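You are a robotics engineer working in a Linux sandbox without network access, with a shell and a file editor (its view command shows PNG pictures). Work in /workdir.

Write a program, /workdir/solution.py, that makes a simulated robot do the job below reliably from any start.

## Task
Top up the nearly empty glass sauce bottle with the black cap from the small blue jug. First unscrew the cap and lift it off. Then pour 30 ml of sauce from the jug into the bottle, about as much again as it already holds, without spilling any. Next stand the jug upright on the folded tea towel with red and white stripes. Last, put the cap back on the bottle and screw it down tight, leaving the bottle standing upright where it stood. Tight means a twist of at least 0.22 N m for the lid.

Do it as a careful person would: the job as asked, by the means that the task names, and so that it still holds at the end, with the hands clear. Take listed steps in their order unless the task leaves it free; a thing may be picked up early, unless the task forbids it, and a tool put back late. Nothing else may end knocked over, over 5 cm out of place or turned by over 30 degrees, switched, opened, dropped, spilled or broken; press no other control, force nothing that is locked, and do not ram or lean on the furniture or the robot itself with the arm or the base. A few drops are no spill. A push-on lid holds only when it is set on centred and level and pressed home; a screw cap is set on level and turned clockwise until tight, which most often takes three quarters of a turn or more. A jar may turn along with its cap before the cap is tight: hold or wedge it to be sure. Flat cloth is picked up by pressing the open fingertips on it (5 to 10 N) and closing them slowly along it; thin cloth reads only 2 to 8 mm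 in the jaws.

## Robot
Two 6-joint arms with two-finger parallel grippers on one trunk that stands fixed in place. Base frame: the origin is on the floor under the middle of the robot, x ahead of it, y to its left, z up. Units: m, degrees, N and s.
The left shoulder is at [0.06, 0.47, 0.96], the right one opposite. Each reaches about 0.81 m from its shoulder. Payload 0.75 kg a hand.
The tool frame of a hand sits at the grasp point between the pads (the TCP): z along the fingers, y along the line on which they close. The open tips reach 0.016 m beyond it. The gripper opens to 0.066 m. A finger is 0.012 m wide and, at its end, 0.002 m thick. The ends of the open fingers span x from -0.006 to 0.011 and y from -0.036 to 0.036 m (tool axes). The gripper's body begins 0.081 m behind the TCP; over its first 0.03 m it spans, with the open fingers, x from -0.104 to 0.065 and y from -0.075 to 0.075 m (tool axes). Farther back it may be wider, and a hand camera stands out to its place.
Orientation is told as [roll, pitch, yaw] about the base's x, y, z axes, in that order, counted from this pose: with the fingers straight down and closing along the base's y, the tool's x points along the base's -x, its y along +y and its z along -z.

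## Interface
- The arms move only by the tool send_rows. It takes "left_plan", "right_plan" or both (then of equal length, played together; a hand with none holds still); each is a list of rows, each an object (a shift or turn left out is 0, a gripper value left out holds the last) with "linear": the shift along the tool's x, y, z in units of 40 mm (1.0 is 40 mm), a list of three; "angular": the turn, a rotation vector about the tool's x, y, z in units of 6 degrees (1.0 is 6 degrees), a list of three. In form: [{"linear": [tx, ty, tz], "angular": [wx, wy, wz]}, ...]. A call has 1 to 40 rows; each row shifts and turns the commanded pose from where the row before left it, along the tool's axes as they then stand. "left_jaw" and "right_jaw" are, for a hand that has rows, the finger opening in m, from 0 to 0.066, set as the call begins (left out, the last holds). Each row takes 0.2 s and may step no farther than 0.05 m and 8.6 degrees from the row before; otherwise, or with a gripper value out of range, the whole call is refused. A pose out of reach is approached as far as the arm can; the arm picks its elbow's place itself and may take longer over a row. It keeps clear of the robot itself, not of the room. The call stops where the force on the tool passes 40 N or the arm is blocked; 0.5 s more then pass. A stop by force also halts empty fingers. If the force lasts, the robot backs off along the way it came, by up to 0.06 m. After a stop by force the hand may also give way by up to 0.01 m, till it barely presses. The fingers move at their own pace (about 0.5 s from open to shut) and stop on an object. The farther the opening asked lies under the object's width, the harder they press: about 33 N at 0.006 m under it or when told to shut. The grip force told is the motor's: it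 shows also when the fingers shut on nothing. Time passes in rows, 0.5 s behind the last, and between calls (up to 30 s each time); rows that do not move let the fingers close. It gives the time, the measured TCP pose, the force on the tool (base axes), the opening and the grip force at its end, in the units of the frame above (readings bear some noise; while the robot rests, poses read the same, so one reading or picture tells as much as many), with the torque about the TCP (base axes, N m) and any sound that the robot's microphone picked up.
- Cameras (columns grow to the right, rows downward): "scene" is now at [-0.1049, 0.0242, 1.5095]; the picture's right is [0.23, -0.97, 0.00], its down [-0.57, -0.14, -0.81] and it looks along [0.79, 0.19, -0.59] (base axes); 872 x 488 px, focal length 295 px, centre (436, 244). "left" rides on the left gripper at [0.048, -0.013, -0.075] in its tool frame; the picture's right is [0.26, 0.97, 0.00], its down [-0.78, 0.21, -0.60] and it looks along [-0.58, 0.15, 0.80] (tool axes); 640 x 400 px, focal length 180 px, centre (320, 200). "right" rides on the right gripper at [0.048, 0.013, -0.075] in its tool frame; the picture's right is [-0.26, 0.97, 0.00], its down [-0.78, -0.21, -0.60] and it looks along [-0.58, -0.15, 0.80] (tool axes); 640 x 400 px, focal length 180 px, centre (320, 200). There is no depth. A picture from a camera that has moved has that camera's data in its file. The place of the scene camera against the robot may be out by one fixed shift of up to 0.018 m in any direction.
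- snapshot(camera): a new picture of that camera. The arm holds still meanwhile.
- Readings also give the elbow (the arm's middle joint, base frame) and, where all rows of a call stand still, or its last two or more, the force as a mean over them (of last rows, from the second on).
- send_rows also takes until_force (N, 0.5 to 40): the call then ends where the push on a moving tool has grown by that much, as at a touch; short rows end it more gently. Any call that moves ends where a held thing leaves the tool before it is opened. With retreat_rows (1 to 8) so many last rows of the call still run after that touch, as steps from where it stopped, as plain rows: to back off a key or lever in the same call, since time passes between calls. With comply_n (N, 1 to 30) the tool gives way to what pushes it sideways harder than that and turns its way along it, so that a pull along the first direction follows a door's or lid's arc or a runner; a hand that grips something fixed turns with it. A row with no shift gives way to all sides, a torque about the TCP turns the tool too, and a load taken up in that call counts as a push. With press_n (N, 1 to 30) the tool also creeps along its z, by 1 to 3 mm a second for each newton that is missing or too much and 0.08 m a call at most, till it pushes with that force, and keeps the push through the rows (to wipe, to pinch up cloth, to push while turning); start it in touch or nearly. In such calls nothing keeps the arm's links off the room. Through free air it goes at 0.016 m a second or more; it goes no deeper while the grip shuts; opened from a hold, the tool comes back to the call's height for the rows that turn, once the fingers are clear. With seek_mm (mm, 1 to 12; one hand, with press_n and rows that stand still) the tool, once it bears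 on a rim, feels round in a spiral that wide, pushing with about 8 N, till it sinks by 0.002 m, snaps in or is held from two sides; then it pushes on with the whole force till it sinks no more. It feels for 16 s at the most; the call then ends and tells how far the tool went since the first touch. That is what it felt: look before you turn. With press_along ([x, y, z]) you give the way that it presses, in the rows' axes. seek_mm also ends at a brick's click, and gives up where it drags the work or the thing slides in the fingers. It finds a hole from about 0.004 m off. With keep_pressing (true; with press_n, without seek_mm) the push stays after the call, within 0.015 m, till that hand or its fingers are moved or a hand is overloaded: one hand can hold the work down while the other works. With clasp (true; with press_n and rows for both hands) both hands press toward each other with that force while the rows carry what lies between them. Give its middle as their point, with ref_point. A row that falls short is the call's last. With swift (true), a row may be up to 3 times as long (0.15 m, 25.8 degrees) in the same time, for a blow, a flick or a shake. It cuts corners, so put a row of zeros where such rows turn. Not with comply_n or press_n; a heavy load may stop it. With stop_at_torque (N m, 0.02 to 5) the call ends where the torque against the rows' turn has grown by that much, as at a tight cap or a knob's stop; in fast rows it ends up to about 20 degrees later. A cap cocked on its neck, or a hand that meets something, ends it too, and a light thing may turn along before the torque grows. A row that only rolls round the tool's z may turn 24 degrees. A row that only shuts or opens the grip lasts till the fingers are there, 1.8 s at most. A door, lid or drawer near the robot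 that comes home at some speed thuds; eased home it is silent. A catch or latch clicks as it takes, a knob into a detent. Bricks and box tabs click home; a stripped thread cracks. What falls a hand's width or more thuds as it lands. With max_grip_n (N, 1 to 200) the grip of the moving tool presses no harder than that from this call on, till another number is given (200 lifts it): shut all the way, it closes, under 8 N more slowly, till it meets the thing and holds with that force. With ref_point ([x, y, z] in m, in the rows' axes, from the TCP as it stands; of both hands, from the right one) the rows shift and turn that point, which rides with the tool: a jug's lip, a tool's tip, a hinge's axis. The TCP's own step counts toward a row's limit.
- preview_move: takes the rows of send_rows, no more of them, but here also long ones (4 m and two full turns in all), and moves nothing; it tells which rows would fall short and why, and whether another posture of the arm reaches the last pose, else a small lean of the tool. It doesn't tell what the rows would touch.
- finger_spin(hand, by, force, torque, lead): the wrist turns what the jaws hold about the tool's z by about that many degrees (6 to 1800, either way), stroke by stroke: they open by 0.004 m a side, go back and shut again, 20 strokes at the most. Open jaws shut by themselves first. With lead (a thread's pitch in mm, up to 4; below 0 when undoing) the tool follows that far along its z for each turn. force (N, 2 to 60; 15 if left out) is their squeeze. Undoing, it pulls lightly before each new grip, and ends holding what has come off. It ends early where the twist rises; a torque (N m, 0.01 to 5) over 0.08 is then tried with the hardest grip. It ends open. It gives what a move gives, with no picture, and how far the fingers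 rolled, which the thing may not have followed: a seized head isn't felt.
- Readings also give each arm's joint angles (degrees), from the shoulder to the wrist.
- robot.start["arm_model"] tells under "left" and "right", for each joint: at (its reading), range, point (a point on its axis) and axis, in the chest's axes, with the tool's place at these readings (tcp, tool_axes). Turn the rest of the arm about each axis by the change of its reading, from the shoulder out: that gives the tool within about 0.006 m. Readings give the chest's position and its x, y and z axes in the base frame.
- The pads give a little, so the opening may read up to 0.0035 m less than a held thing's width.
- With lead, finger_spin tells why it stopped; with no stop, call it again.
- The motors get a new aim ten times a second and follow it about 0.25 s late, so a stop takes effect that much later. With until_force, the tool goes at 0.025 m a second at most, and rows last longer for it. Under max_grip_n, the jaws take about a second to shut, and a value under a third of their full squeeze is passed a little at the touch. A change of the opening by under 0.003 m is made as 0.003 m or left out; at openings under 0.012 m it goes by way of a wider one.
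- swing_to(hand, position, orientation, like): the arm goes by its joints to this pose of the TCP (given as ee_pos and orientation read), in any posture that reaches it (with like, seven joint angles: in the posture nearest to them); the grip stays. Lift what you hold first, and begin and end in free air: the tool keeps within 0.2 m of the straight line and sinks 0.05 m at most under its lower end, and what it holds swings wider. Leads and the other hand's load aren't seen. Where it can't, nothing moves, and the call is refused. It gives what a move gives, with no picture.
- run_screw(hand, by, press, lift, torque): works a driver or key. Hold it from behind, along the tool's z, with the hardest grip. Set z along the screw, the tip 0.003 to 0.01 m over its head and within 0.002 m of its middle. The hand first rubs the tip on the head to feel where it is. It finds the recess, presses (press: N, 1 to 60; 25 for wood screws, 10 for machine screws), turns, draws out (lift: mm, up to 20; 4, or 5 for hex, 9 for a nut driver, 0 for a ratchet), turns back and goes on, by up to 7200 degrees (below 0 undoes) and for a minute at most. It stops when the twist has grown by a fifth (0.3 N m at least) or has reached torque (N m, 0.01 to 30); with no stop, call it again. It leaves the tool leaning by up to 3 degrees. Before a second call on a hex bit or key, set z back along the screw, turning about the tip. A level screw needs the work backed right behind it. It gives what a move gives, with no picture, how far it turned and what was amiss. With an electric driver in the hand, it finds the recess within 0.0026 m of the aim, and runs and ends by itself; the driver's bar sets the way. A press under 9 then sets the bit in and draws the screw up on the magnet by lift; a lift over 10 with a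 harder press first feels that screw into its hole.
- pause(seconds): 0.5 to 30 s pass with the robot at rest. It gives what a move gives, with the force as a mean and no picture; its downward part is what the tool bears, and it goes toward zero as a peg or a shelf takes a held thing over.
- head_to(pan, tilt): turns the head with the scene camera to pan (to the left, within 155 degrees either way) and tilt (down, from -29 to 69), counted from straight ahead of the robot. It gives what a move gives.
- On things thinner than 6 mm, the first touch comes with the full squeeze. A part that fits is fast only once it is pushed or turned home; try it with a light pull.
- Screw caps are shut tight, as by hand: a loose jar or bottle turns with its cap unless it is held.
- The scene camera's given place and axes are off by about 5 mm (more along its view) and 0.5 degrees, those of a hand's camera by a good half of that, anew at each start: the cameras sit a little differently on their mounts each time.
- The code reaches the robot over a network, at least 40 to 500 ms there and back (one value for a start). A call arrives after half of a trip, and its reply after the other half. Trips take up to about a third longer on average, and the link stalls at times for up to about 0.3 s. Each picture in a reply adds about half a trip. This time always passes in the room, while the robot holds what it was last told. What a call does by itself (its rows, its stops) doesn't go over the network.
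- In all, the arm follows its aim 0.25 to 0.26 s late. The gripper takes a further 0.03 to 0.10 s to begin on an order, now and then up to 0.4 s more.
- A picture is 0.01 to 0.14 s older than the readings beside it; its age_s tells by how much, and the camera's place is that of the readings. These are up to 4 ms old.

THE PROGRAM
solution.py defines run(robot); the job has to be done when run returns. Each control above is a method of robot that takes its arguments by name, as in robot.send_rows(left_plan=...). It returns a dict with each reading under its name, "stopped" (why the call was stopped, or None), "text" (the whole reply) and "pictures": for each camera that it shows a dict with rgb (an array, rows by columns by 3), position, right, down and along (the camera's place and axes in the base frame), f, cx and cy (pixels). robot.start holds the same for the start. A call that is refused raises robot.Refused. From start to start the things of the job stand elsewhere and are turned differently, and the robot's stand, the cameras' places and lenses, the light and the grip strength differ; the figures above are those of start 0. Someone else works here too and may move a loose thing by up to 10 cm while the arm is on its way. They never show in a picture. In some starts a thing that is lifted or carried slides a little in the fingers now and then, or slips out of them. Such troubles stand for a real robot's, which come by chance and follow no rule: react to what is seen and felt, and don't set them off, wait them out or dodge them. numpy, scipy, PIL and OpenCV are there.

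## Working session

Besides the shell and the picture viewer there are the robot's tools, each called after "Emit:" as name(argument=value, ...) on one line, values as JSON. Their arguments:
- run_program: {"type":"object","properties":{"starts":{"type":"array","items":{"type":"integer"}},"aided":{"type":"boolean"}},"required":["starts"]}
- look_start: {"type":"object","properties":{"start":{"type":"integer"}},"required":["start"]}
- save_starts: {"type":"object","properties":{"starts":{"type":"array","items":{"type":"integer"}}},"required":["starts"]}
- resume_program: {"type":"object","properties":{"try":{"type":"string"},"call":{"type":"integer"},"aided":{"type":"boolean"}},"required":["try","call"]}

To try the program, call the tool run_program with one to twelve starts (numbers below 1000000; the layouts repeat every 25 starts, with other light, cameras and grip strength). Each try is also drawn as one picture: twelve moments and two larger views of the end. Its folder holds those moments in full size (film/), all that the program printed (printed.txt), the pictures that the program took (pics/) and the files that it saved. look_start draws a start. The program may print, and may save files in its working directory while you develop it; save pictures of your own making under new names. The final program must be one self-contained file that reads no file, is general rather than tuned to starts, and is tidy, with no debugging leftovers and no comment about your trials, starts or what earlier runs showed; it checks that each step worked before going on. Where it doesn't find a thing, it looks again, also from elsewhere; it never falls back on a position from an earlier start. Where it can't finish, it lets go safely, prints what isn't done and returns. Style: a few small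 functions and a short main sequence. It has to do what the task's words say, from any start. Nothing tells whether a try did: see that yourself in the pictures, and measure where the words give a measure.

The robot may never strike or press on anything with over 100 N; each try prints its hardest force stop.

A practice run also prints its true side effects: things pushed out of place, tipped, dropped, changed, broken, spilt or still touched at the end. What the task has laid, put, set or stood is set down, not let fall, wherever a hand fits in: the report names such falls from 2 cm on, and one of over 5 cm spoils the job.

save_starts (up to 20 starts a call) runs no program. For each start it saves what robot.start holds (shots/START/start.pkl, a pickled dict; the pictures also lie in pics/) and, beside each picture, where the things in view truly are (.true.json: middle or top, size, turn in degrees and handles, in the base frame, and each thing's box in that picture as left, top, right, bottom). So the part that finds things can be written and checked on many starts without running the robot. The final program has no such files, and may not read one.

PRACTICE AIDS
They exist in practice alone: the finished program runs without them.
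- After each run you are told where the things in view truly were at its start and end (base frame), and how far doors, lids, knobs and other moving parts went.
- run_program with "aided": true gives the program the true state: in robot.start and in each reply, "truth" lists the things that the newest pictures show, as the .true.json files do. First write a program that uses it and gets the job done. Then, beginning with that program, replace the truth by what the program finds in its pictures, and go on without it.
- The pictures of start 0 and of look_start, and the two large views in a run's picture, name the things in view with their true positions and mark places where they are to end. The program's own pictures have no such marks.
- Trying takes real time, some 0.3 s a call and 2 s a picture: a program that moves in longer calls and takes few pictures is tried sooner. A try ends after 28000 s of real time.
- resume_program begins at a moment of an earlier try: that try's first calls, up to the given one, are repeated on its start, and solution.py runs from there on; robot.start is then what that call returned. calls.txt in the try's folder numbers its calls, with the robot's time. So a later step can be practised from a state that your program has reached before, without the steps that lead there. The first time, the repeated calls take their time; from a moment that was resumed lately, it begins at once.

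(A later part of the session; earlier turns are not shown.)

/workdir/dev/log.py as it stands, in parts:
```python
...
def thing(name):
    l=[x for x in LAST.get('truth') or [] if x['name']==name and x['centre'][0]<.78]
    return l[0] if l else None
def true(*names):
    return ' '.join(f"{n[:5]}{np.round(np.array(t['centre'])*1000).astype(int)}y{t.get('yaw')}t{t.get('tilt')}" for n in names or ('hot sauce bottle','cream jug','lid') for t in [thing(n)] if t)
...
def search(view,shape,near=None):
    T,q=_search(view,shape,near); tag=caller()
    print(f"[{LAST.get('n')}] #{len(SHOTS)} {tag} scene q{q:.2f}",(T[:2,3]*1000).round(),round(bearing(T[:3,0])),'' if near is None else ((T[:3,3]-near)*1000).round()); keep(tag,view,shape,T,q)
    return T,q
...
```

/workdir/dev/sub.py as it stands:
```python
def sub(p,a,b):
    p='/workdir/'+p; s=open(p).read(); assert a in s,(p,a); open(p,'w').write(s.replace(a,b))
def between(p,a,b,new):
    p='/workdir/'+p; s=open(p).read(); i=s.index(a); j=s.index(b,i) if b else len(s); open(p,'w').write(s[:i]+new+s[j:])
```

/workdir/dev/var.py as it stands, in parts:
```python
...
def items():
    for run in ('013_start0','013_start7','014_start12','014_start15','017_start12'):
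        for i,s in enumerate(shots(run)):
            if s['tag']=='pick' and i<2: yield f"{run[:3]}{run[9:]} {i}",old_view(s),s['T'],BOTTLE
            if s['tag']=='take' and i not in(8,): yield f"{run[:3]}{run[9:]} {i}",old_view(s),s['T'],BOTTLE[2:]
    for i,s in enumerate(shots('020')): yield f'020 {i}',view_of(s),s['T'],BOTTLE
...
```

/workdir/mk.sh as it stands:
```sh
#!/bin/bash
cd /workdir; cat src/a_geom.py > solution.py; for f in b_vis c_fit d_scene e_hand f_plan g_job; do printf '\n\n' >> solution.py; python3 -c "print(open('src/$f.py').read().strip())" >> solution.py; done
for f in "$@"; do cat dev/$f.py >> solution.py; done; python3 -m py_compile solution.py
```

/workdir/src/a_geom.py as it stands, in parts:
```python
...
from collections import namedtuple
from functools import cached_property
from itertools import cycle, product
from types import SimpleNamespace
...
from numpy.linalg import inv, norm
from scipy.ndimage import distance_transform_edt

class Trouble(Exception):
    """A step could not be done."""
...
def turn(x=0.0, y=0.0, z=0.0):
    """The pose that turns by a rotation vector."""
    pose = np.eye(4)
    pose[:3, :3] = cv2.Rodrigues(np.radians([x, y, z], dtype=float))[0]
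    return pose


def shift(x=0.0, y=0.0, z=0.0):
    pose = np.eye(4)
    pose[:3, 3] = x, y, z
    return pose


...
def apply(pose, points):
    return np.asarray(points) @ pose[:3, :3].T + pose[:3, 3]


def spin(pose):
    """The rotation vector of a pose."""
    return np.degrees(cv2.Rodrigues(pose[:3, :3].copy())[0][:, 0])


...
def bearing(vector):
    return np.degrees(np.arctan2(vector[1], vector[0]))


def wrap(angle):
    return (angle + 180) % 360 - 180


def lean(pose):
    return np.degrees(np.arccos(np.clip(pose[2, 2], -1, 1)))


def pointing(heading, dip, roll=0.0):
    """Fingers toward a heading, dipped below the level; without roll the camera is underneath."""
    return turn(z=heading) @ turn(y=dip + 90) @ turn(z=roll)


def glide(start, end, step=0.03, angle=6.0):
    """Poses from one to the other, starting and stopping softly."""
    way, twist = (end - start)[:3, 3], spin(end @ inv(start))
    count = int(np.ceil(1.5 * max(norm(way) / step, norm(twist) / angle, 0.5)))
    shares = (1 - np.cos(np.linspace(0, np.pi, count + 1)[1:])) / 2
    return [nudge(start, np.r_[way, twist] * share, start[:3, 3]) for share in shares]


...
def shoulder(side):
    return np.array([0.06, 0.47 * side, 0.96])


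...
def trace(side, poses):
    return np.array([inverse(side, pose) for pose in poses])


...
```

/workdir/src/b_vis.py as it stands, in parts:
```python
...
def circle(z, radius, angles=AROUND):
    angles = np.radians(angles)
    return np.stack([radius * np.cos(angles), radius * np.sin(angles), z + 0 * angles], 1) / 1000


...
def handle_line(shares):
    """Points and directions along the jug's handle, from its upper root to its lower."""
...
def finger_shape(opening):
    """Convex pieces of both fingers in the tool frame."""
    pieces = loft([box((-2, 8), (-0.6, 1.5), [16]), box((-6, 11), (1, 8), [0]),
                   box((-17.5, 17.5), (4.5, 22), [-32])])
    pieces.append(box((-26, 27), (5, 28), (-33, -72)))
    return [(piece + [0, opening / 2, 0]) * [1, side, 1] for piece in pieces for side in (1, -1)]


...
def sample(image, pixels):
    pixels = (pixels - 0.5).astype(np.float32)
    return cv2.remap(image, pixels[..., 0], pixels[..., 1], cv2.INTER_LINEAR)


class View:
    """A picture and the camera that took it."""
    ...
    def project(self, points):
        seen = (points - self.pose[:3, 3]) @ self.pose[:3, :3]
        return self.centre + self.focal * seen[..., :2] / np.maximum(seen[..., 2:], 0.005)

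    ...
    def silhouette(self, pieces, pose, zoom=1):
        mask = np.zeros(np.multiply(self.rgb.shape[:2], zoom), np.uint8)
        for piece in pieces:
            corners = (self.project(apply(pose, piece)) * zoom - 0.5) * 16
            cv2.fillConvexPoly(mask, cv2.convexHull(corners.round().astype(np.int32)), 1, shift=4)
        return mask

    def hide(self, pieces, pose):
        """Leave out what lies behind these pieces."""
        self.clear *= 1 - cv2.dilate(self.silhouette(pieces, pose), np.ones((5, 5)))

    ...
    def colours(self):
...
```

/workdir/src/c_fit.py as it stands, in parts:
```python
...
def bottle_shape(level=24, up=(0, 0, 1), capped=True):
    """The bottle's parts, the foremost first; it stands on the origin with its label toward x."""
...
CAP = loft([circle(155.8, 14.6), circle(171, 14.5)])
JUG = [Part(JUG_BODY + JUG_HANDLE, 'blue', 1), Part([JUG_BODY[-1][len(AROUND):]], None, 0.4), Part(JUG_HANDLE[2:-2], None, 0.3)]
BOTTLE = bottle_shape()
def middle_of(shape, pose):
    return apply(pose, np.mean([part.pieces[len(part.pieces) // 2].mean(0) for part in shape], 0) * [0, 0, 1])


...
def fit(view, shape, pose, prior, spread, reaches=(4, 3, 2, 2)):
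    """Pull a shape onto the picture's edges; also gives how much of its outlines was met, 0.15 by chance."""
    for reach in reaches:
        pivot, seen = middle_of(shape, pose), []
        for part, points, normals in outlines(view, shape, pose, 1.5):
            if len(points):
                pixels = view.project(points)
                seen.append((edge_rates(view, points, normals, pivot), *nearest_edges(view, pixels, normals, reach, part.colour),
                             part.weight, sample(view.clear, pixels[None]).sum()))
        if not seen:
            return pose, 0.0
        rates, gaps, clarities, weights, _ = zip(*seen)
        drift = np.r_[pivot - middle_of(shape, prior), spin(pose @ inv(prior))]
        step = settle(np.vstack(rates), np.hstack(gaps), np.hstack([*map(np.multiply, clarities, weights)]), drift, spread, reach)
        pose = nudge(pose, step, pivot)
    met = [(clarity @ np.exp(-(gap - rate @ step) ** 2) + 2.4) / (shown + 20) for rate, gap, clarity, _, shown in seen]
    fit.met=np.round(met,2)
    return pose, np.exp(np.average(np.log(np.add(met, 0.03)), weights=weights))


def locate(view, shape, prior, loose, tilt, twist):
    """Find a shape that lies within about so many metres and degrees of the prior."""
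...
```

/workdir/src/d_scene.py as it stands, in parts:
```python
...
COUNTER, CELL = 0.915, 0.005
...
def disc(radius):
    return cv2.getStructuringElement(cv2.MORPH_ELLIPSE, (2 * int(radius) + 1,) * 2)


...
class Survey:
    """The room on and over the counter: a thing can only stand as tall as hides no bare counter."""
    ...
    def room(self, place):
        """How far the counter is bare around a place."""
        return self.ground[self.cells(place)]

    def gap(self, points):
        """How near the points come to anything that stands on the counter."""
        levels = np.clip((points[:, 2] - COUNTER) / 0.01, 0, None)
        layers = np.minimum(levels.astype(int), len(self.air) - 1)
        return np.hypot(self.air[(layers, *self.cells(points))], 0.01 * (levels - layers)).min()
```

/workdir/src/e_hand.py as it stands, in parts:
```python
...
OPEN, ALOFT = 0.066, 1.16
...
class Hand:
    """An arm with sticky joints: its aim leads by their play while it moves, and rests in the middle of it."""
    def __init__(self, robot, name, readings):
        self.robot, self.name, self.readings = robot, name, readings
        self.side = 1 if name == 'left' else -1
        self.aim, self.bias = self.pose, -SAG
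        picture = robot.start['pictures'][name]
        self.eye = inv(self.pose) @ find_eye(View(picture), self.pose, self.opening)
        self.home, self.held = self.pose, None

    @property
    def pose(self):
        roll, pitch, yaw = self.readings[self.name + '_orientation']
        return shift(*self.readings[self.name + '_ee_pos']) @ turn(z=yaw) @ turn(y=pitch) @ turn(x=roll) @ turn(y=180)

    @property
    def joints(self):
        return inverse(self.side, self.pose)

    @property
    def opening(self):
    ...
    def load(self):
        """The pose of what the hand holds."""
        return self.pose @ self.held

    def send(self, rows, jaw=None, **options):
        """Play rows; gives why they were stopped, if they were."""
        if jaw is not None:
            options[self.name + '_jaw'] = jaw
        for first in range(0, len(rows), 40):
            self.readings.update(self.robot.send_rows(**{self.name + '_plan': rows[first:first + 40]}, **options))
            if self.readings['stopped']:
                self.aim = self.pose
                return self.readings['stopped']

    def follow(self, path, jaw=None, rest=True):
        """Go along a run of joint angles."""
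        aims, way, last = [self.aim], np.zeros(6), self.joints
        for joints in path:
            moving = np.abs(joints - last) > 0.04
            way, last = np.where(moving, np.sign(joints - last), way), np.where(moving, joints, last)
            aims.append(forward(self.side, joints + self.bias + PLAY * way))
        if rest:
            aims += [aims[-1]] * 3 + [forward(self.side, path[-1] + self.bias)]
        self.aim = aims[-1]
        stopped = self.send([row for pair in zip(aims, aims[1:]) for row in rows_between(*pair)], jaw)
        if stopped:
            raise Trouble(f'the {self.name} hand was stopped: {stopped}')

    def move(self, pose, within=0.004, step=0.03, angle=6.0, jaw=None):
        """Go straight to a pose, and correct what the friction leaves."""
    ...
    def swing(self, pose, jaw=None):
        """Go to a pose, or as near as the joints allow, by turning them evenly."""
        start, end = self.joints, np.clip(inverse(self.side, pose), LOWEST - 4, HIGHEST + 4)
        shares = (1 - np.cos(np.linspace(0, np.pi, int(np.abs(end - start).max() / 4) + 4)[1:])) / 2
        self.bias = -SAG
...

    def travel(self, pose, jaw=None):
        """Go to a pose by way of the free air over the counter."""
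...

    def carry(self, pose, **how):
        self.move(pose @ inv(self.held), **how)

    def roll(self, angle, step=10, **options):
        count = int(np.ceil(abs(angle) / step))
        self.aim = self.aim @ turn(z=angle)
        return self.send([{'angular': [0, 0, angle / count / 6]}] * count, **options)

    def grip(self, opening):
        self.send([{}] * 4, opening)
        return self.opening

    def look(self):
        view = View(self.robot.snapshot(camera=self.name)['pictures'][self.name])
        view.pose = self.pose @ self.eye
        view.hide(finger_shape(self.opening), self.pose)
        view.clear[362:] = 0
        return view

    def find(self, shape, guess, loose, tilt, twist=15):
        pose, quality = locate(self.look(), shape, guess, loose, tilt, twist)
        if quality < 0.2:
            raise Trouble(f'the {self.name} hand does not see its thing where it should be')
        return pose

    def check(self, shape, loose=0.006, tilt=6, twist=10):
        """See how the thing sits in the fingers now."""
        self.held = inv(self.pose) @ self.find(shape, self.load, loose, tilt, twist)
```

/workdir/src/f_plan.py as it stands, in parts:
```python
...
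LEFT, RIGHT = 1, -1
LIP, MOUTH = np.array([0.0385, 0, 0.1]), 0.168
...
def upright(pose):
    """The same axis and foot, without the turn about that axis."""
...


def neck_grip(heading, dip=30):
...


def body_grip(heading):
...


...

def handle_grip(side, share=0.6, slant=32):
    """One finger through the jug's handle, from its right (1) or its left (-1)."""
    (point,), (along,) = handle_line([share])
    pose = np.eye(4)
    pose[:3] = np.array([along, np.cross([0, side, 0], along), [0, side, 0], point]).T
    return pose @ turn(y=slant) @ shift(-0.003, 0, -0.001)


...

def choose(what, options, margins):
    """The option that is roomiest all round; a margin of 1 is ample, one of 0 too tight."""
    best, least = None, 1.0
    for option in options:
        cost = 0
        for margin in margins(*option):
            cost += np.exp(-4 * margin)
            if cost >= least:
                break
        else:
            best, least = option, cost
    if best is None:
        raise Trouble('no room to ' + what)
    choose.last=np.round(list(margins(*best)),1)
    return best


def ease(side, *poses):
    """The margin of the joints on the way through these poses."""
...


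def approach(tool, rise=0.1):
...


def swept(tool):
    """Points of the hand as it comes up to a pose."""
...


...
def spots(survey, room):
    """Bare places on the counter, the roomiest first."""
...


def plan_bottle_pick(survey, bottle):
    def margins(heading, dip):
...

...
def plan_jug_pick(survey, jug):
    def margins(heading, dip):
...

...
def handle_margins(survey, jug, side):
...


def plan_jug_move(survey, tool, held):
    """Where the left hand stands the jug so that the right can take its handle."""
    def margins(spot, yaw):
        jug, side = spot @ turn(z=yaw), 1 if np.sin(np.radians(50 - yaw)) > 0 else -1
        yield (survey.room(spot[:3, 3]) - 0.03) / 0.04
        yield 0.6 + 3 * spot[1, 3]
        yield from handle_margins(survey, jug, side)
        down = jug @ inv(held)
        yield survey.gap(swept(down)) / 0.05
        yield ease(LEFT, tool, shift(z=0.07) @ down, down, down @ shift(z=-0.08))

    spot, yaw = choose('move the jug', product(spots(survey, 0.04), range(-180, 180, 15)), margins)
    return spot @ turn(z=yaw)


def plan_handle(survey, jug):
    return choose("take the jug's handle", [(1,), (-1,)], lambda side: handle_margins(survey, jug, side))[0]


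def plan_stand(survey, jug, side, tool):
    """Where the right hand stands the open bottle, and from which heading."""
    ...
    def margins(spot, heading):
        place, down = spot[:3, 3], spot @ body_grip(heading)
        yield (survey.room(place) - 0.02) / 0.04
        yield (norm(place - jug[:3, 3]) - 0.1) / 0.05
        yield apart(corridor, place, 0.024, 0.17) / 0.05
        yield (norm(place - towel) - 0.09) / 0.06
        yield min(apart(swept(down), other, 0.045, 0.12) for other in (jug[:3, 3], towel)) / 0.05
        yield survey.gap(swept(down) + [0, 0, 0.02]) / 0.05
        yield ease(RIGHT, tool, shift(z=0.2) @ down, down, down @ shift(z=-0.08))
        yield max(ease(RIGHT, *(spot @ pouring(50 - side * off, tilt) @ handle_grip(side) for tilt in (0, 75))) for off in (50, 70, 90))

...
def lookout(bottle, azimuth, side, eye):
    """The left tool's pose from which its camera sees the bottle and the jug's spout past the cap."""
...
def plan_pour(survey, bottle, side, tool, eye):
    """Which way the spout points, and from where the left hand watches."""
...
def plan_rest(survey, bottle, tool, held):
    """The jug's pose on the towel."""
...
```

View /tmp/a.png

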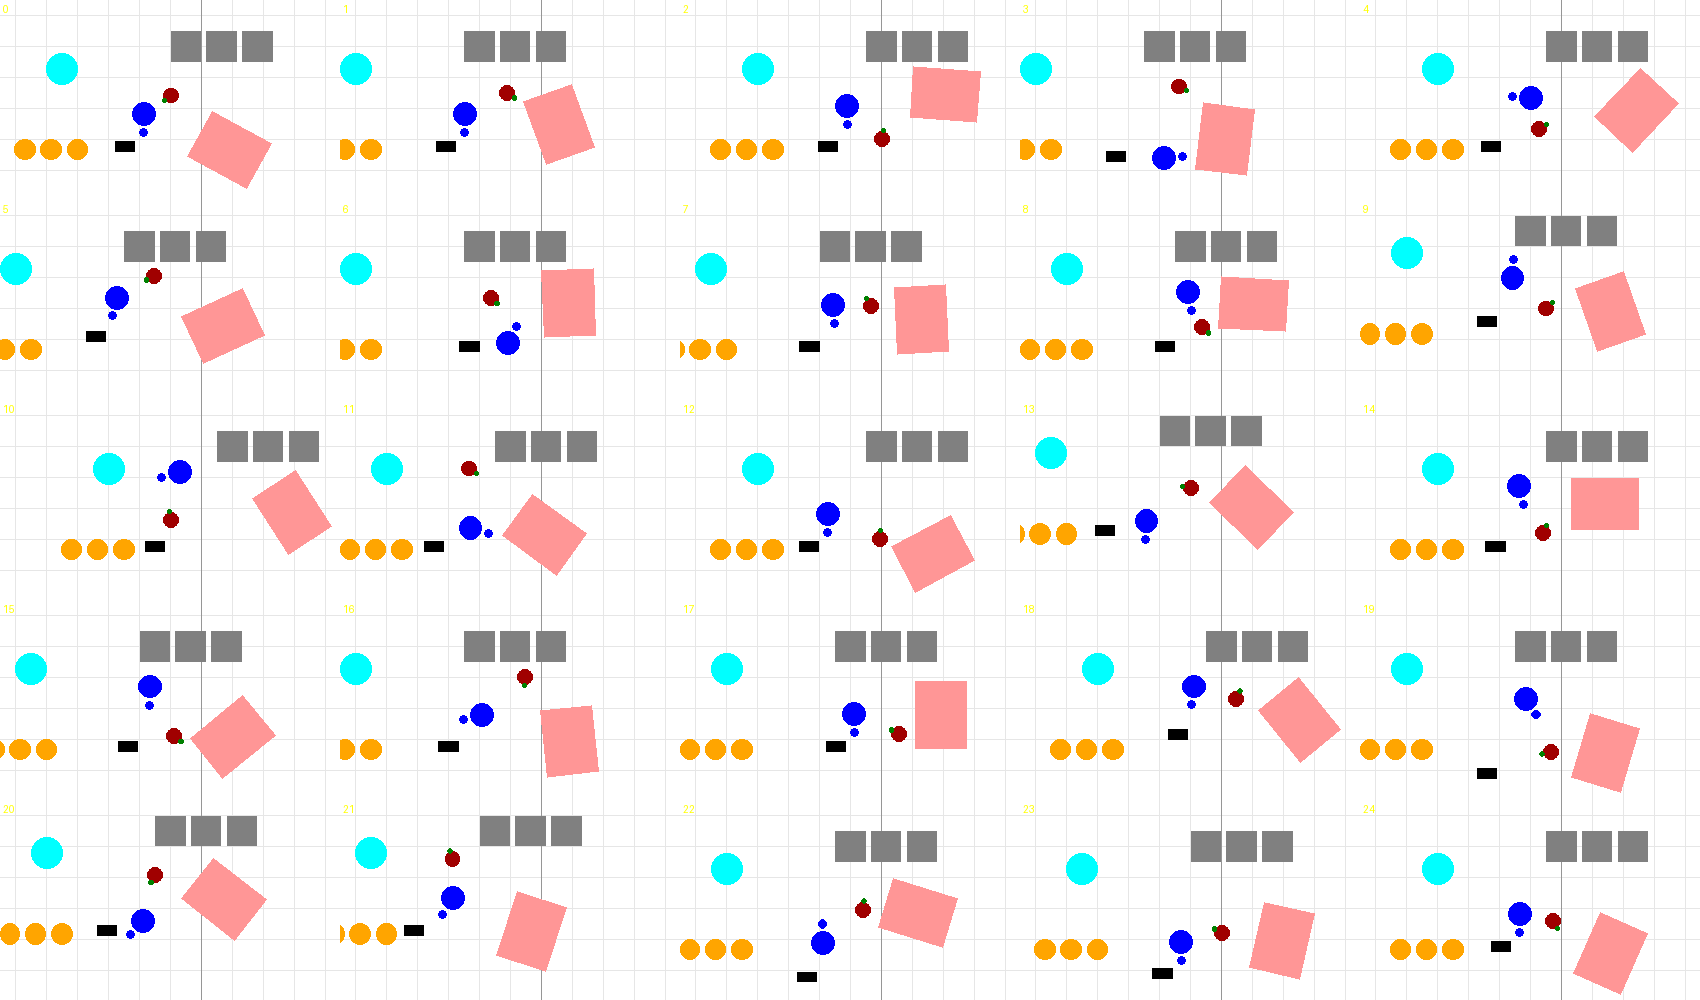

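```bash
cd /workdir; cp -r src src_old1; cat > /tmp/ed.py <<'EOF'
import sys; sys.path.insert(0,'/workdir/dev')
from sub import *
sub('src/a_geom.py','from functools import cached_property\n','from contextlib import suppress\nfrom functools import cached_property\n')
sub('src/c_fit.py',"    fit.met=np.round(met,2)\n","")
sub('src/f_plan.py',"    choose.last=np.round(list(margins(*best)),1)\n","")
open('/workdir/src/c_fit.py','a').write('''
def gauge(view, bottle):
    """How many millimetres over the bottle's foot the sauce ends, on the wall that is far from the camera."""
    levels, eye = np.arange(12, 75, 0.2), apply(inv(bottle), view.pose[:3, 3])
    arc = bearing(-eye) + np.linspace(-45, 45, 31)
    pixels = view.project(apply(bottle, [circle(level, 22, arc) for level in levels]))
    label = view.silhouette([piece for part in BOTTLE[2:4] for piece in part.pieces
                             if piece[:, :2].mean(0) @ eye[:2] > 0], bottle)
    shown = sample(view.clear * (1 - cv2.dilate(label, disc(2))), pixels)
    amber = (sample(view.colours['amber'], pixels) * shown).sum(1) / (shown.sum(1) + 2)
    drop = -gaussian_filter1d(amber, 5, order=1)
    return levels[drop.argmax()]
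''')
sub('src/a_geom.py','import distance_transform_edt','import distance_transform_edt, gaussian_filter1d')

between('src/e_hand.py','        self.home, self.held = self.pose, None\n','\n    @property\n    def pose','        self.home, self.gape, self.held, self.cover = self.pose, OPEN, None, []\n')
between('src/e_hand.py','    def send(','    def follow','''    def send(self, rows, jaw=None, **options):
        """Play rows; gives why they were stopped, if they were."""
        if jaw is not None:
            options[self.name + '_jaw'], self.gape = jaw, jaw or self.gape
        for first in range(0, len(rows), 40):
            self.readings.update(self.robot.send_rows(**{self.name + '_plan': rows[first:first + 40]}, **options))
            stopped = self.readings['stopped']
            if stopped:
                self.aim = self.pose
                if 'left the tool' in stopped:
                    self.held = None
                return stopped

''')
between('src/e_hand.py','    def carry(',None,'''    def carry(self, pose, **how):
        self.move(pose @ inv(self.held), **how)

    def roll(self, to, step=10, **options):
        """Turn the last joint to an angle; gives whether a stop ended that."""
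        angle = self.side * (self.joints[5] - to)
        count = int(abs(angle) / step) + 1
        self.aim = self.aim @ turn(z=angle)
        return bool(self.send([{'angular': [0, 0, angle / count / 6]}] * count, **options))

    def grip(self, opening):
        self.send([{}] * 4, opening)
        return self.opening

    def let_go(self):
        self.grip(self.gape)
        self.held, self.cover = None, []
        self.move(self.pose @ shift(z=-0.07), within=0.01, step=0.012)

    def look(self):
        view = View(self.robot.snapshot(camera=self.name)['pictures'][self.name])
        view.pose = self.pose @ self.eye
        view.hide(finger_shape(self.opening) + self.cover, self.pose)
        view.clear[362:] = 0
        return view

    def find(self, shape, guess, loose, tilt, twist=15, view=None):
        view = view or self.look()
        found = [locate(view, shape, guess, loose, tilt, twist)]
        if found[0][1] < 0.25:
            found.append(locate(view, shape, guess, max(loose, 0.025), 10, 30))
        pose, quality = max(found, key=lambda entry: entry[1])
        if quality < 0.22:
            raise Trouble(f'the {self.name} hand does not see its thing where it should be')
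        return pose

    def check(self, shape, loose=0.006, tilt=6, twist=10):
        """See how the thing sits in the fingers now."""
        self.held = inv(self.pose) @ self.find(shape, self.load, loose, tilt, twist)
''')
EOF
python3 /tmp/ed.py; tail -30 src/c_fit.py | head -20
```

```text
    points, ahead = (np.vstack([line, line * [1, -1, 1]]) for line in (
        ends[:, :3] + (shares + extra) * (ends[:, 3:] - ends[:, :3]) for extra in (0, 0.01)))
    along = view.project(apply(tool, ahead)) - view.project(apply(tool, points))
    normals = along[:, ::-1] * [1, -1] / norm(along, axis=1)[:, None]
    offsets = np.array(list(product(np.arange(-0.01, 0.0101, 0.001), repeat=3)))
    pixels = view.project(apply(tool, points) + offsets[:, None])
    layers = np.round(np.arctan2(*normals.T[::-1]) * 8 / np.pi).astype(int) % 8
    score = sum(sample(view.slopes[k], pixels[:, layers == k]).sum(1) for k in set(layers))
    moved, eye = shift(*offsets[score.argmax()]), view.pose[:3, 3]
    for reach in (5, 3, 2, 2):
        seen = apply(moved @ tool, points)
        gaps, clarity = nearest_edges(view, view.project(seen), normals, reach)
        drift = np.r_[apply(moved, eye) - eye, spin(moved)]
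        step = settle(edge_rates(view, seen, normals, eye), gaps, clarity, drift, [0.02] * 3 + [1.0] * 3, reach)
        moved = nudge(moved, step, eye)
    return inv(moved) @ view.pose



def gauge(view, bottle):
```

```bash
cd /workdir; cat > /tmp/ed.py <<'EOF'
import sys; sys.path.insert(0,'/workdir/dev')
from sub import *
sub('src/c_fit.py','\n\n\n\ndef gauge','\n\n\ndef gauge')
sub('src/e_hand.py','''    def carry(self, pose, **how):
        self.move(pose @ inv(self.held), **how)
''','''    def carry(self, pose, **how):
        self.move(pose @ inv(self.held), **how)

    def facing(self, heading):
        """The turn of the held thing, upright, at which the fingers point toward a heading."""
        return turn(z=heading - bearing(inv(self.held)[:3, 2]))
''')
between('src/f_plan.py','def handle_grip','def choose','''def handle_grip(side):
    """One finger through the jug's handle, from its right (1) or its left (-1)."""
    (point,), (along,) = handle_line([0.7])
    pose = np.eye(4)
    pose[:3] = np.array([along, np.cross([0, side, 0], along), [0, side, 0], point]).T
    return pose @ turn(y=30) @ shift(-0.003, 0, -0.001)


def cap_grip(roll):
    return shift(z=0.171) @ pointing(-60, 90, roll) @ shift(-0.001, 0, -0.0045)


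def pouring(heading, tilt, rise, back=0.001):
    """The jug's pose against the bottle's foot, its lip over the mouth."""
    return turn(z=heading) @ shift(-back, 0, MOUTH + rise) @ turn(y=tilt) @ shift(*-LIP)


''')
open('/workdir/src/g_job.py','w').write('''# ---------------------------------------------------------------- finding, taking and setting down

STATION, ASIDE = shift(0.3, 0.06, 1.05), shift(0.36, -0.36, 1.12)
TILTED = shift(0.3, 0.04, 1.05) @ turn(z=120) @ turn(y=30) @ turn(z=-120)


def scene(job):
    return View(job.robot.snapshot(camera='scene')['pictures']['scene'])


def outlooks(job):
    """Pictures of the counter: from the head, from the head turned, then from an empty hand."""
    yield scene(job)
    for pan in (32, -12, 10):
        job.robot.head_to(pan=pan, tilt=40)
        yield scene(job)
    for hand in (job.left, job.right):
        if hand.held is None:
            hand.swing(shift(0.38, 0.16 * hand.side, 1.2) @ pointing(-30 * hand.side, 40))
            view = hand.look()
            hand.swing(hand.home)
            yield view


def seek(job, shape, name):
    """Where a thing stands, and the head's picture of the counter."""
    for count, view in enumerate(outlooks(job)):
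        pose, quality = search(view, shape)
        if quality > 0.27:
            return pose, view if count < 4 else scene(job)
    raise Trouble(f'the {name} is not to be seen on the counter')


def take(hand, shape, pose, grip, width, backs):
    """Home in on a thing that is in view and shut on it; grip gives the tool's pose for a pose of the thing."""
    expected, pose = pose, hand.find(shape, pose, 0.04, 7, 20)
    for back, loose, tilt in zip(backs, (0.025, 0.006), (5, 2)):
        hand.move(grip(pose) @ shift(z=-back), within=0.002)
        pose = hand.find(shape, pose, loose, tilt)
    if norm(middle_of(shape, pose) - middle_of(shape, expected)) > 0.055:
        raise Trouble(f'what the {hand.name} hand came for has moved')
    hand.move(grip(pose), within=0.0015, step=0.01)
    held = inv(hand.pose) @ pose
    if abs(hand.grip(0) - width) > 0.004:
        raise Trouble(f'the {hand.name} hand did not get a proper hold')
    hand.held = held
    return pose


def pick(hand, shape, seen, grip, width, backs, opening=OPEN):
    """Take a thing from the counter and raise it a little; gives where it stood by this hand's readings."""
    hand.travel(shift(*seen[:3, 3] + [0, 0, 0.06]) @ pointing(bearing(grip(seen)[:3, 2]), 45) @ shift(z=-0.17), opening)
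    pose = take(hand, shape, seen, grip, width, backs)
    grasped = hand.held
    hand.move(shift(z=0.03) @ hand.pose, step=0.008)
    hand.check(shape, 0.01, 10)
    slid = hand.held @ inv(grasped)
    if norm(slid[:3, 3]) > 0.01 or norm(spin(slid)[:2]) > 16:
        set_down(hand, pose)
        raise Trouble(f'what the {hand.name} hand lifted slid in its fingers')
    return pose


def set_down(hand, pose):
    """Lower what the hand holds till the hand no longer follows, and leave it there."""
    tool, lags = pose @ inv(hand.held), []
    hand.move(shift(z=0.04) @ tool)
    for height in np.arange(0.035, -0.06, -0.005):
        hand.follow(trace(hand.side, [shift(z=height) @ tool]), rest=False)
        lags.append(hand.pose[2, 3] - tool[2, 3] - height)
        if lags[-1] > min(lags) + 0.008:
            hand.follow([hand.joints])
            hand.let_go()
            return hand.travel(hand.home)
    raise Trouble(f'the {hand.name} hand finds nothing to set its thing on')


def hoist(hand, height):
    """Raise what the hand holds, upright, to a height over the counter."""
    hand.carry(shift(*hand.load[:2, 3], COUNTER + height) @ turn(z=bearing(hand.load[:3, 0])), step=0.02, angle=4)


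def park(right):
    """Take what the right hand holds out of the head's view of the counter."""
    if norm((right.load - ASIDE)[:3, 3]) > 0.05:
        hoist(right, 0.2)
        right.carry(ASIDE @ right.facing(50))


def fetch_bottle(job):
    """The left hand lifts the shut bottle by its neck; gives where it stood and how it was taken."""
    shape = bottle_shape(job.level)
    seen, view = seek(job, shape, 'bottle')
    heading, dip = plan_bottle_pick(Survey(view), seen)
    return seen, pick(job.left, shape, seen, lambda pose: upright(pose) @ neck_grip(heading, dip), 0.024, [0.05]), heading, dip


def fetch_jug(job):
    """The right hand lifts the jug by its handle."""
    if job.right.held is None:
        seen, view = seek(job, JUG, 'jug')
        job.side = plan_handle(Survey(view, seen), seen)
        grip = handle_grip(job.side)
        job.drift = shift(*(pick(job.right, JUG, seen, lambda pose: pose @ grip, 0.009, (0.06, 0.03), 0.032) - seen)[:3, 3])
        hoist(job.right, 0.2)


def fetch_open_bottle(job):
    """The right hand lifts the open bottle by its body."""
    if job.right.held is None:
        shape = bottle_shape(job.level, capped=False)
        seen, view = seek(job, shape, 'open bottle')
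        heading = plan_body_pick(Survey(view), seen, job.heading)
        pick(job.right, shape, seen, lambda pose: upright(pose) @ body_grip(heading), 0.046, (0.085, 0.05))
        hoist(job.right, 0.17)


# ---------------------------------------------------------------- the cap

def offer(job, capped):
    """Hold the bottle aslant, its top toward the left hand; gives its shape with the sauce lying level."""
    right = job.right
    if lean(right.load) < 15:
        right.carry(STATION @ right.facing(90))
        right.carry(TILTED @ right.facing(90))
    shape = bottle_shape(job.level, right.load[2, :3], capped)
    right.check(shape[capped:])
    return shape


def grip_cap(job, roll):
    """Shut the left hand on the cap, which is on the bottle."""
    left = job.left
    left.swing(TILTED @ cap_grip(roll) @ shift(z=-0.09), 0.048)
    shape = offer(job, True)
    take(left, shape, job.right.load, lambda pose: upright(pose) @ cap_grip(roll), 0.028, (0.045, 0.022))
    with suppress(Trouble):
        left.check(shape, 0.003, 2)
    left.held = turn(x=180) @ upright(turn(x=180) @ left.held @ shift(z=0.1558))
    left.cover = [apply(left.held @ shift(z=-0.1558), piece) for piece in CAP]


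def withdraw(job):
    """Draw the left hand away from the bottle, with the cap if a light pull shows it loose; gives whether it was."""
    left, right = job.left, job.right
    before = inv(right.pose) @ left.pose
    left.follow(trace(LEFT, glide(left.pose, left.pose @ shift(z=-0.014), 0.004)))
    rise = -(inv(right.pose @ before) @ left.pose)[2, 3]
    print('rise', rise)
    if rise > 0.007 and left.opening > 0.02:
        left.move(left.pose @ shift(z=-0.05), within=0.01, step=0.01)
        return True
    left.follow([left.joints])
    left.let_go()
    return False


def seat_cap(job, across):
    """Hook the cap's lower edge over the neck and tip it on; gives whether it sank into place."""
    left, right = job.left, job.right

    def over(bottle, ahead, height, tilt):
        return upright(bottle) @ turn(z=90) @ shift(ahead / 1000, across, MOUTH + height / 1000) @ turn(y=tilt) @ inv(left.held)

    def feel(*keys):
        poses = [left.pose] + [over(bottle, *key) for key in keys]
        left.follow(trace(LEFT, [pose for pair in zip(poses, poses[1:]) for pose in glide(*pair, 0.002, 2)]), rest=False)
        return [1000 * ((inv(base) @ left.load)[2, 3] - MOUTH) for base in (bottle, right.pose @ link)]

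    if lean(right.load) < 15:
        left.swing(over(TILTED, 5, 80, 22))
    shape, bottle = offer(job, False), right.load
    for height, loose, tilt in ((45, 0.03, 7), (20, 0.008, 3), (12, 0.004, 2)):
        left.move(over(bottle, 5, height, 22), within=0.002)
        bottle = left.find(shape, bottle, loose, tilt)
    link = inv(right.pose) @ bottle
    left.move(over(bottle, 5, 10, 22), within=0.001)
    touch, rim = feel((5, -6, 22))
    sunk = rim - feel((5, touch + 2, 22), (-6, touch + 1.5, 22), (-5, touch - 4, 0), (-1, touch - 12, 0))[1]
    print('touch', touch, rim, 'sunk', sunk)
    return sunk > 4.5


# ---------------------------------------------------------------- the sauce

WANTED, PER_MM, PER_DEGREE = 30, 1.51, 2.15


def watch(left, shape, seen, azimuth, side):
    """Bring the left hand's camera beside the bottle; gives the bottle's pose by that hand's readings."""
    left.travel(lookout(seen, azimuth, side, left.eye) @ shift(z=-0.05))
    bottle = left.find(shape, seen, 0.04, 7, 20)
    left.move(lookout(bottle, azimuth, side, left.eye))
    return left.find(shape, bottle, 0.008, 3)


def trickle(job, bottle, heading, jug):
    """Tilt the jug bit by bit, its lip steered over the mouth, till the sauce has risen far enough."""
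    left, right = job.left, job.right
    tilt, loose, rises = 20, 0.03, iter((0.04, 0.02))
    while tilt < 88:
        view = left.look()
        job.level = gauge(view, bottle)
        job.first_level = job.first_level or job.level
        missing = WANTED - PER_MM * (job.level - job.first_level)
        if missing < 1.5:
            return
        if fit(view, bottle_shape(job.level, capped=False), bottle, bottle, [0.001] * 3 + [0.5] * 3)[1] < 0.2:
            raise Trouble('the bottle is no longer under the spout')
        jug = left.find(JUG, jug, loose, 300 * loose + 1, 300 * loose + 1, view)
        rise, before = next(rises, 0.013 + max(0, 42 - tilt) / 2500), right.load
        tilt += np.clip(0.75 * missing / PER_DEGREE, 0.8, 3.5)
        print('pour', round(job.level, 1), round(missing, 1), 'lip', ((apply(inv(upright(bottle) @ turn(z=heading)) @ jug, LIP) - [0, 0, MOUTH]) * 1000).round(1), spin(inv(upright(bottle) @ turn(z=heading)) @ jug).round(1), 'next', tilt)
        right.carry(before @ inv(jug) @ upright(bottle) @ pouring(heading, tilt, rise), within=0.002, step=0.008, angle=2)
        job.robot.pause(seconds=1.5 if missing < 12 else 0.5)
        jug, loose = jug @ inv(before) @ right.load, 0.005
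    raise Trouble('the jug gives no more sauce')


# ---------------------------------------------------------------- the steps of the job

def lift_bottle(job):
    """take up the bottle"""
    left, right = job.left, job.right
    if right.held is None:
        if left.held is None:
            job.place, job.stood, job.approach, job.dip = fetch_bottle(job)
            left.carry(shift(*job.stood[:3, 3] + [0, 0, 0.135]) @ left.facing(bearing(job.stood[:3, 3] - shoulder(LEFT))))
        label = -bearing(inv(left.held)[:3, 2])
        left.carry(STATION @ left.facing(-55 + np.clip(wrap(-40 - label), -30, 40)))
        right.swing(STATION @ body_grip(90) @ shift(z=-0.12))
        take(right, BOTTLE[2:], left.load, lambda pose: upright(pose) @ body_grip(90), 0.046, [0.06])
        left.let_go()
        left.swing(left.home)
    right.check(BOTTLE[1:])
    right.carry(ASIDE @ right.facing(50))


def move_jug(job):
    """stand the jug where the right hand can take its handle"""
    left = job.left
    if left.held is None:
        seen, view = seek(job, JUG, 'jug')
        survey = Survey(view, seen)
        grip = plan_jug_pick(survey, seen)
        job.spot = plan_jug_move(survey, seen, grip)
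        job.spot = shift(*(pick(left, JUG, seen, lambda pose: pose @ grip, 0.06, (0.085, 0.055)) - seen)[:3, 3]) @ job.spot
    hoist(left, 0.06)
    left.carry(shift(z=0.06) @ job.spot, step=0.02, angle=4)
    left.check(JUG)
    set_down(left, job.spot)
    seen, view = seek(job, JUG, 'jug')
    plan_handle(Survey(view, seen), seen)


def unscrew(job):
    """unscrew the cap and lift it off"""
    left, right = job.left, job.right
    if left.held is None:
        grip_cap(job, 160)
        left.roll(160)
        if not withdraw(job):
            raise Trouble('the cap is still on')
    left.swing(left.home)
    right.carry(STATION @ right.facing(90))
    right.carry(ASIDE @ right.facing(50))


def stand_bottle(job):
    """stand the open bottle near the jug"""
    right = job.right
    if right.held is not None:
        park(right)
        jug, view = seek(job, JUG, 'jug')
        spot, job.heading = plan_stand(Survey(view), jug, plan_handle(Survey(view, jug), jug), right.pose)
        right.carry(shift(z=0.2) @ spot @ right.facing(job.heading))
        right.check(bottle_shape(job.level, capped=False))
        set_down(right, spot @ right.facing(job.heading))


def pour(job):
    """pour 30 ml into the bottle"""
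    left, right, shape = job.left, job.right, bottle_shape(job.level, capped=False)
    if right.held is not None:
        park(right)
    seen, view = seek(job, shape, 'open bottle')
    fetch_jug(job)
    heading, azimuth = plan_pour(Survey(view), seen, job.side, right.pose, left.eye)
    base = job.drift @ upright(seen)
    right.carry(base @ pouring(heading, -6, 0.14, 0.03))
    try:
        bottle = watch(left, shape, seen, azimuth, job.side)
        right.carry(base @ pouring(heading, 18, 0.075, 0.03))
        trickle(job, bottle, heading, shift(*(bottle - base)[:3, 3]) @ right.load)
    finally:
        if right.held is not None:
            if lean(right.load) > 40:
                right.carry(right.load @ shift(*LIP) @ turn(y=-16) @ shift(0, 0, 0.005) @ shift(*-LIP), within=0.01, angle=4)
                job.robot.pause(seconds=1)
            right.carry(base @ pouring(heading, -6, 0.14, 0.03))
        left.travel(left.home)


def rest_jug(job):
    """stand the jug on the towel"""
    right = job.right
    fetch_jug(job)
    park(right)
    bottle, view = seek(job, bottle_shape(job.level, capped=False), 'open bottle')
    right.check(JUG, tilt=10)
    spot = plan_rest(Survey(view), bottle, right.pose, right.held)
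    right.carry(job.drift @ shift(z=0.18) @ spot)
    set_down(right, job.drift @ spot)
    jug, quality = search(scene(job), JUG, spot[:3, 3])
    if quality < 0.25 or norm((jug - spot)[:3, 3]) > 0.05:
        raise Trouble('the jug does not stand in the middle of the towel')


def screw_on(job):
    """put the cap back on and screw it tight"""
    left = job.left
    fetch_open_bottle(job)
    if left.held is None:
        grip_cap(job, -160)
    elif seat_cap(job, next(job.offsets)):
        job.turned = 0
        left.roll(155)
    else:
        withdraw(job)
        raise Trouble('the cap did not go onto the neck')
    start = left.joints[5]
    stopped = left.roll(-160, 6, stop_at_torque=0.35)
    job.turned += start - left.joints[5]
    print('turned', job.turned, stopped, left.readings['left_moment'])
    if stopped and job.turned < 150:
        left.roll(160)
    if withdraw(job) or not stopped or job.turned < 150:
        raise Trouble('the cap is not tight')
    left.swing(left.home)


def return_bottle(job):
    """stand the bottle where it stood"""
    left, right, shape = job.left, job.right, bottle_shape(job.level)
    if left.held is None and right.held is None:
        fetch_bottle(job)
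    elif left.held is None:
        right.carry(STATION @ right.facing(90))
        right.check(shape[1:], twist=90)
        heading = -55 + np.clip(wrap(bearing(right.load[:3, 0]) - bearing(job.stood[:3, 0]) + job.approach + 55), -30, 40)
        left.swing(STATION @ neck_grip(heading, job.dip) @ shift(z=-0.12), OPEN)
        take(left, shape, right.load, lambda pose: upright(pose) @ neck_grip(heading, job.dip), 0.024, [0.06])
        right.let_go()
        right.swing(right.home)
    left.carry(shift(*job.stood[:3, 3] + [0, 0, 0.135]) @ left.facing(bearing(job.stood[:3, 3] - shoulder(LEFT))))
    left.check(shape)
    set_down(left, upright(job.stood) @ left.facing(job.approach))
    bottle, quality = search(scene(job), shape, job.place[:3, 3])
    if quality < 0.22 or norm((bottle - job.place)[:3, 3]) > 0.04:
        raise Trouble('the bottle does not stand where it stood')


STEPS = [lift_bottle, move_jug, unscrew, stand_bottle, pour, rest_jug, screw_on, return_bottle]


def recover(job):
    """Send the empty hands home."""
    for hand in (job.left, job.right):
        if hand.opening < 0.004:
            hand.held = None
        if hand.held is None and norm((hand.pose - hand.home)[:3, 3]) > 0.04:
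            with suppress(Trouble):
                hand.let_go()
            hand.travel(hand.home)


def attempt(step, job):
    """Try a step a few times; gives whether it worked."""
    for _ in range(5):
        try:
            step(job)
            return True
        except (Trouble, job.robot.Refused) as trouble:
            print(f'Trying to {step.__doc__}: {trouble}.')
        with suppress(Trouble, job.robot.Refused):
            recover(job)
    return False


def run(robot):
    readings = dict(robot.start)
    job = SimpleNamespace(robot=robot, left=Hand(robot, 'left', readings), right=Hand(robot, 'right', readings),
                          level=24, first_level=None, turned=0, offsets=cycle((0, 0.0015, -0.0015, 0.003, -0.003)))
    for count, step in enumerate(STEPS):
        if not attempt(step, job):
            return print('Not done:', '; '.join(step.__doc__ for step in STEPS[count:]))
    print('Done.')
''')
between('src/f_plan.py','def plan_jug_move','def plan_handle','''def plan_jug_move(survey, start, grip):
    """Where the left hand stands the jug so that the right can take its handle."""
    def margins(spot, yaw):
        jug, side = spot @ turn(z=yaw), 1 if np.sin(np.radians(50 - yaw)) > 0 else -1
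        yield (survey.room(spot[:3, 3]) - 0.03) / 0.04
        yield 0.6 + 3 * spot[1, 3]
        yield from handle_margins(survey, jug, side)
        down = jug @ grip
        yield survey.gap(swept(down)) / 0.05
        yield ease(LEFT, shift(z=0.07) @ start @ grip, shift(z=0.07) @ down, down, down @ shift(z=-0.08))

    spot, yaw = choose('move the jug', product(spots(survey, 0.04), range(-180, 180, 15)), margins)
    return spot @ turn(z=yaw)


''')
sub('src/f_plan.py','pouring(50 - side * off, tilt)','pouring(50 - side * off, tilt, 0.016)')
open('/workdir/src/f_plan.py','a').write('''

def plan_body_pick(survey, bottle, wish):
    """The heading from which the right hand takes the open bottle, as near as may be to the one wished."""
    def margins(heading):
        tool = upright(bottle) @ body_grip(heading)
        yield 1.2 - abs(heading - wish) / 60
        yield survey.gap(swept(tool) + [0, 0, 0.02]) / 0.05
        yield ease(RIGHT, *approach(tool, 0.17))

    return choose('take the open bottle', product(range(0, 131, 10)), margins)[0]
''')
EOF
python3 /tmp/ed.py; ./mk.sh; cat dev/tplan2.py; python3 -c "
import json;t=json.load(open('shots/10/pics/000_scene.true.json'))['things']
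for x in t: print({k:v for k,v in x.items() if k!='box'})" | cut -c1-200
```

```text
from tplan import *
from feas import obstacles,gap,BODYP
def tg(O,tool,off): return round(1000*min(gap(O,apply(tool@shift(z=-b),BODYP)+off) for b in (0,.03,.06,.1)))
for s in eval(sys.argv[1]):
    v=View(load(f'/workdir/shots/{s}/pics/000_scene.png')); B,J=pickle.load(open(f'/workdir/shots/{s}/found.pkl','rb')); out=[s]; t=truth(s); off=(t['bottle']-B)[:3,3]; O=obstacles(s)
    if s%25==10: J=put(truth(s)['jug'],J[:3,3])
    try:
        h,d=plan_bottle_pick(Survey(v),B); out+=[(h,d),tg(O+[(shift(*t['jug'][:2,3],.965),np.array([.04,.04,.05]))],upright(B)@neck_grip(h,d),off)]
        M=Survey(erased(s,(BOTTLE,B)),J); g=plan_jug_pick(M,J); out+=['jug',round(wrap(bearing(g[:3,2]))),round(lean(g)-90),tg(O,J@g,off),choose.last]
        J1=plan_jug_move(M,shift(z=.07)@J@g,inv(g)); out+=['J',J1[:2,3].round(2),round(bearing(J1[:3,0])),tg(O,J1@g,off),choose.last.min()]
        M=Survey(erased(s,(BOTTLE,B),(JUG,J))); side=plan_handle(M,J1); out+=[tg(O,J1@handle_grip(side),off)]
        P,h=plan_stand(M,J1,side,PARK,None); out+=['P',P[:2,3].round(2),h,choose.last]
    except Trouble as e: out+=[e]
    print(*out,flush=True)
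{'name': 'hot sauce bottle', 'centre': [0.462, 0.099, 0.999], 'size': [0.048, 0.048, 0.168], 'yaw': 10.0, 'tilt': 0, 'foot_top_z': [0.915, 1.083]}
{'name': 'cream jug', 'centre': [0.618, 0.07, 0.965], 'size': [0.115, 0.075, 0.1], 'yaw': 106.0, 'tilt': 0, 'foot_top_z': [0.915, 1.015], 'handles': [[0.604, 0.121, 0.979]]}
{'name': 'folded tea towel', 'centre': [0.487, -0.292, 0.923], 'size': [0.166, 0.216, 0.017], 'yaw': 123.0, 'tilt': 0, 'foot_top_z': [0.915, 0.932]}
{'name': 'lid', 'centre': [0.462, 0.099, 1.078], 'size': [0.03, 0.03, 0.016], 'yaw': 10.0, 'tilt': 0, 'foot_top_z': [1.07, 1.086]}
{'name': 'empty seltzer can', 'centre': [0.368, 0.42, 0.976], 'size': [0.066, 0.066, 0.122], 'yaw': -90.0, 'tilt': 0, 'foot_top_z': [0.915, 1.037]}
{'name': 'empty seltzer can', 'centre': [0.368, 0.335, 0.976], 'size': [0.066, 0.066, 0.122], 'yaw': -90.0, 'tilt': 0, 'foot_top_z': [0.915, 1.037]}
{'name': 'empty seltzer can', 'centre': [0.368, 0.25, 0.976], 'size': [0.066, 0.066, 0.122], 'yaw': -90.0, 'tilt': 0, 'foot_top_z': [0.915, 1.037]}
{'name': 'dirty plate', 'centre': [0.458, 0.68, 0.927], 'size': [0.25, 0.25, 0.024], 'yaw': 180.0, 'tilt': 0, 'foot_top_z': [0.915, 0.939]}
{'name': 'can crusher ram', 'centre': [0.628, 0.3, 1.134], 'moves': 'slides', 'axis': [0.0, 0.0, -1.0], 'now': -0.0, 'shut_open': [0.0, 0.126]}
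{'name': 'date stamp', 'centre': [0.378, 0.151, 0.954], 'size': [0.062, 0.032, 0.078], 'yaw': -90.0, 'tilt': 0, 'foot_top_z': [0.915, 0.993], 'handles': [[0.378, 0.151, 0.973]]}
{'name': 'label card', 'centre': [0.538, 0.181, 0.916], 'size': [0.127, 0.076, 0.002], 'yaw': 0.0, 'tilt': 0, 'foot_top_z': [0.915, 0.917]}
{'name': 'empty carton', 'centre': [0.7, -0.33, 1.032], 'size': [0.095, 0.095, 0.235], 'yaw': -90.0, 'tilt': 0, 'foot_top_z': [0.915, 1.15]}
```

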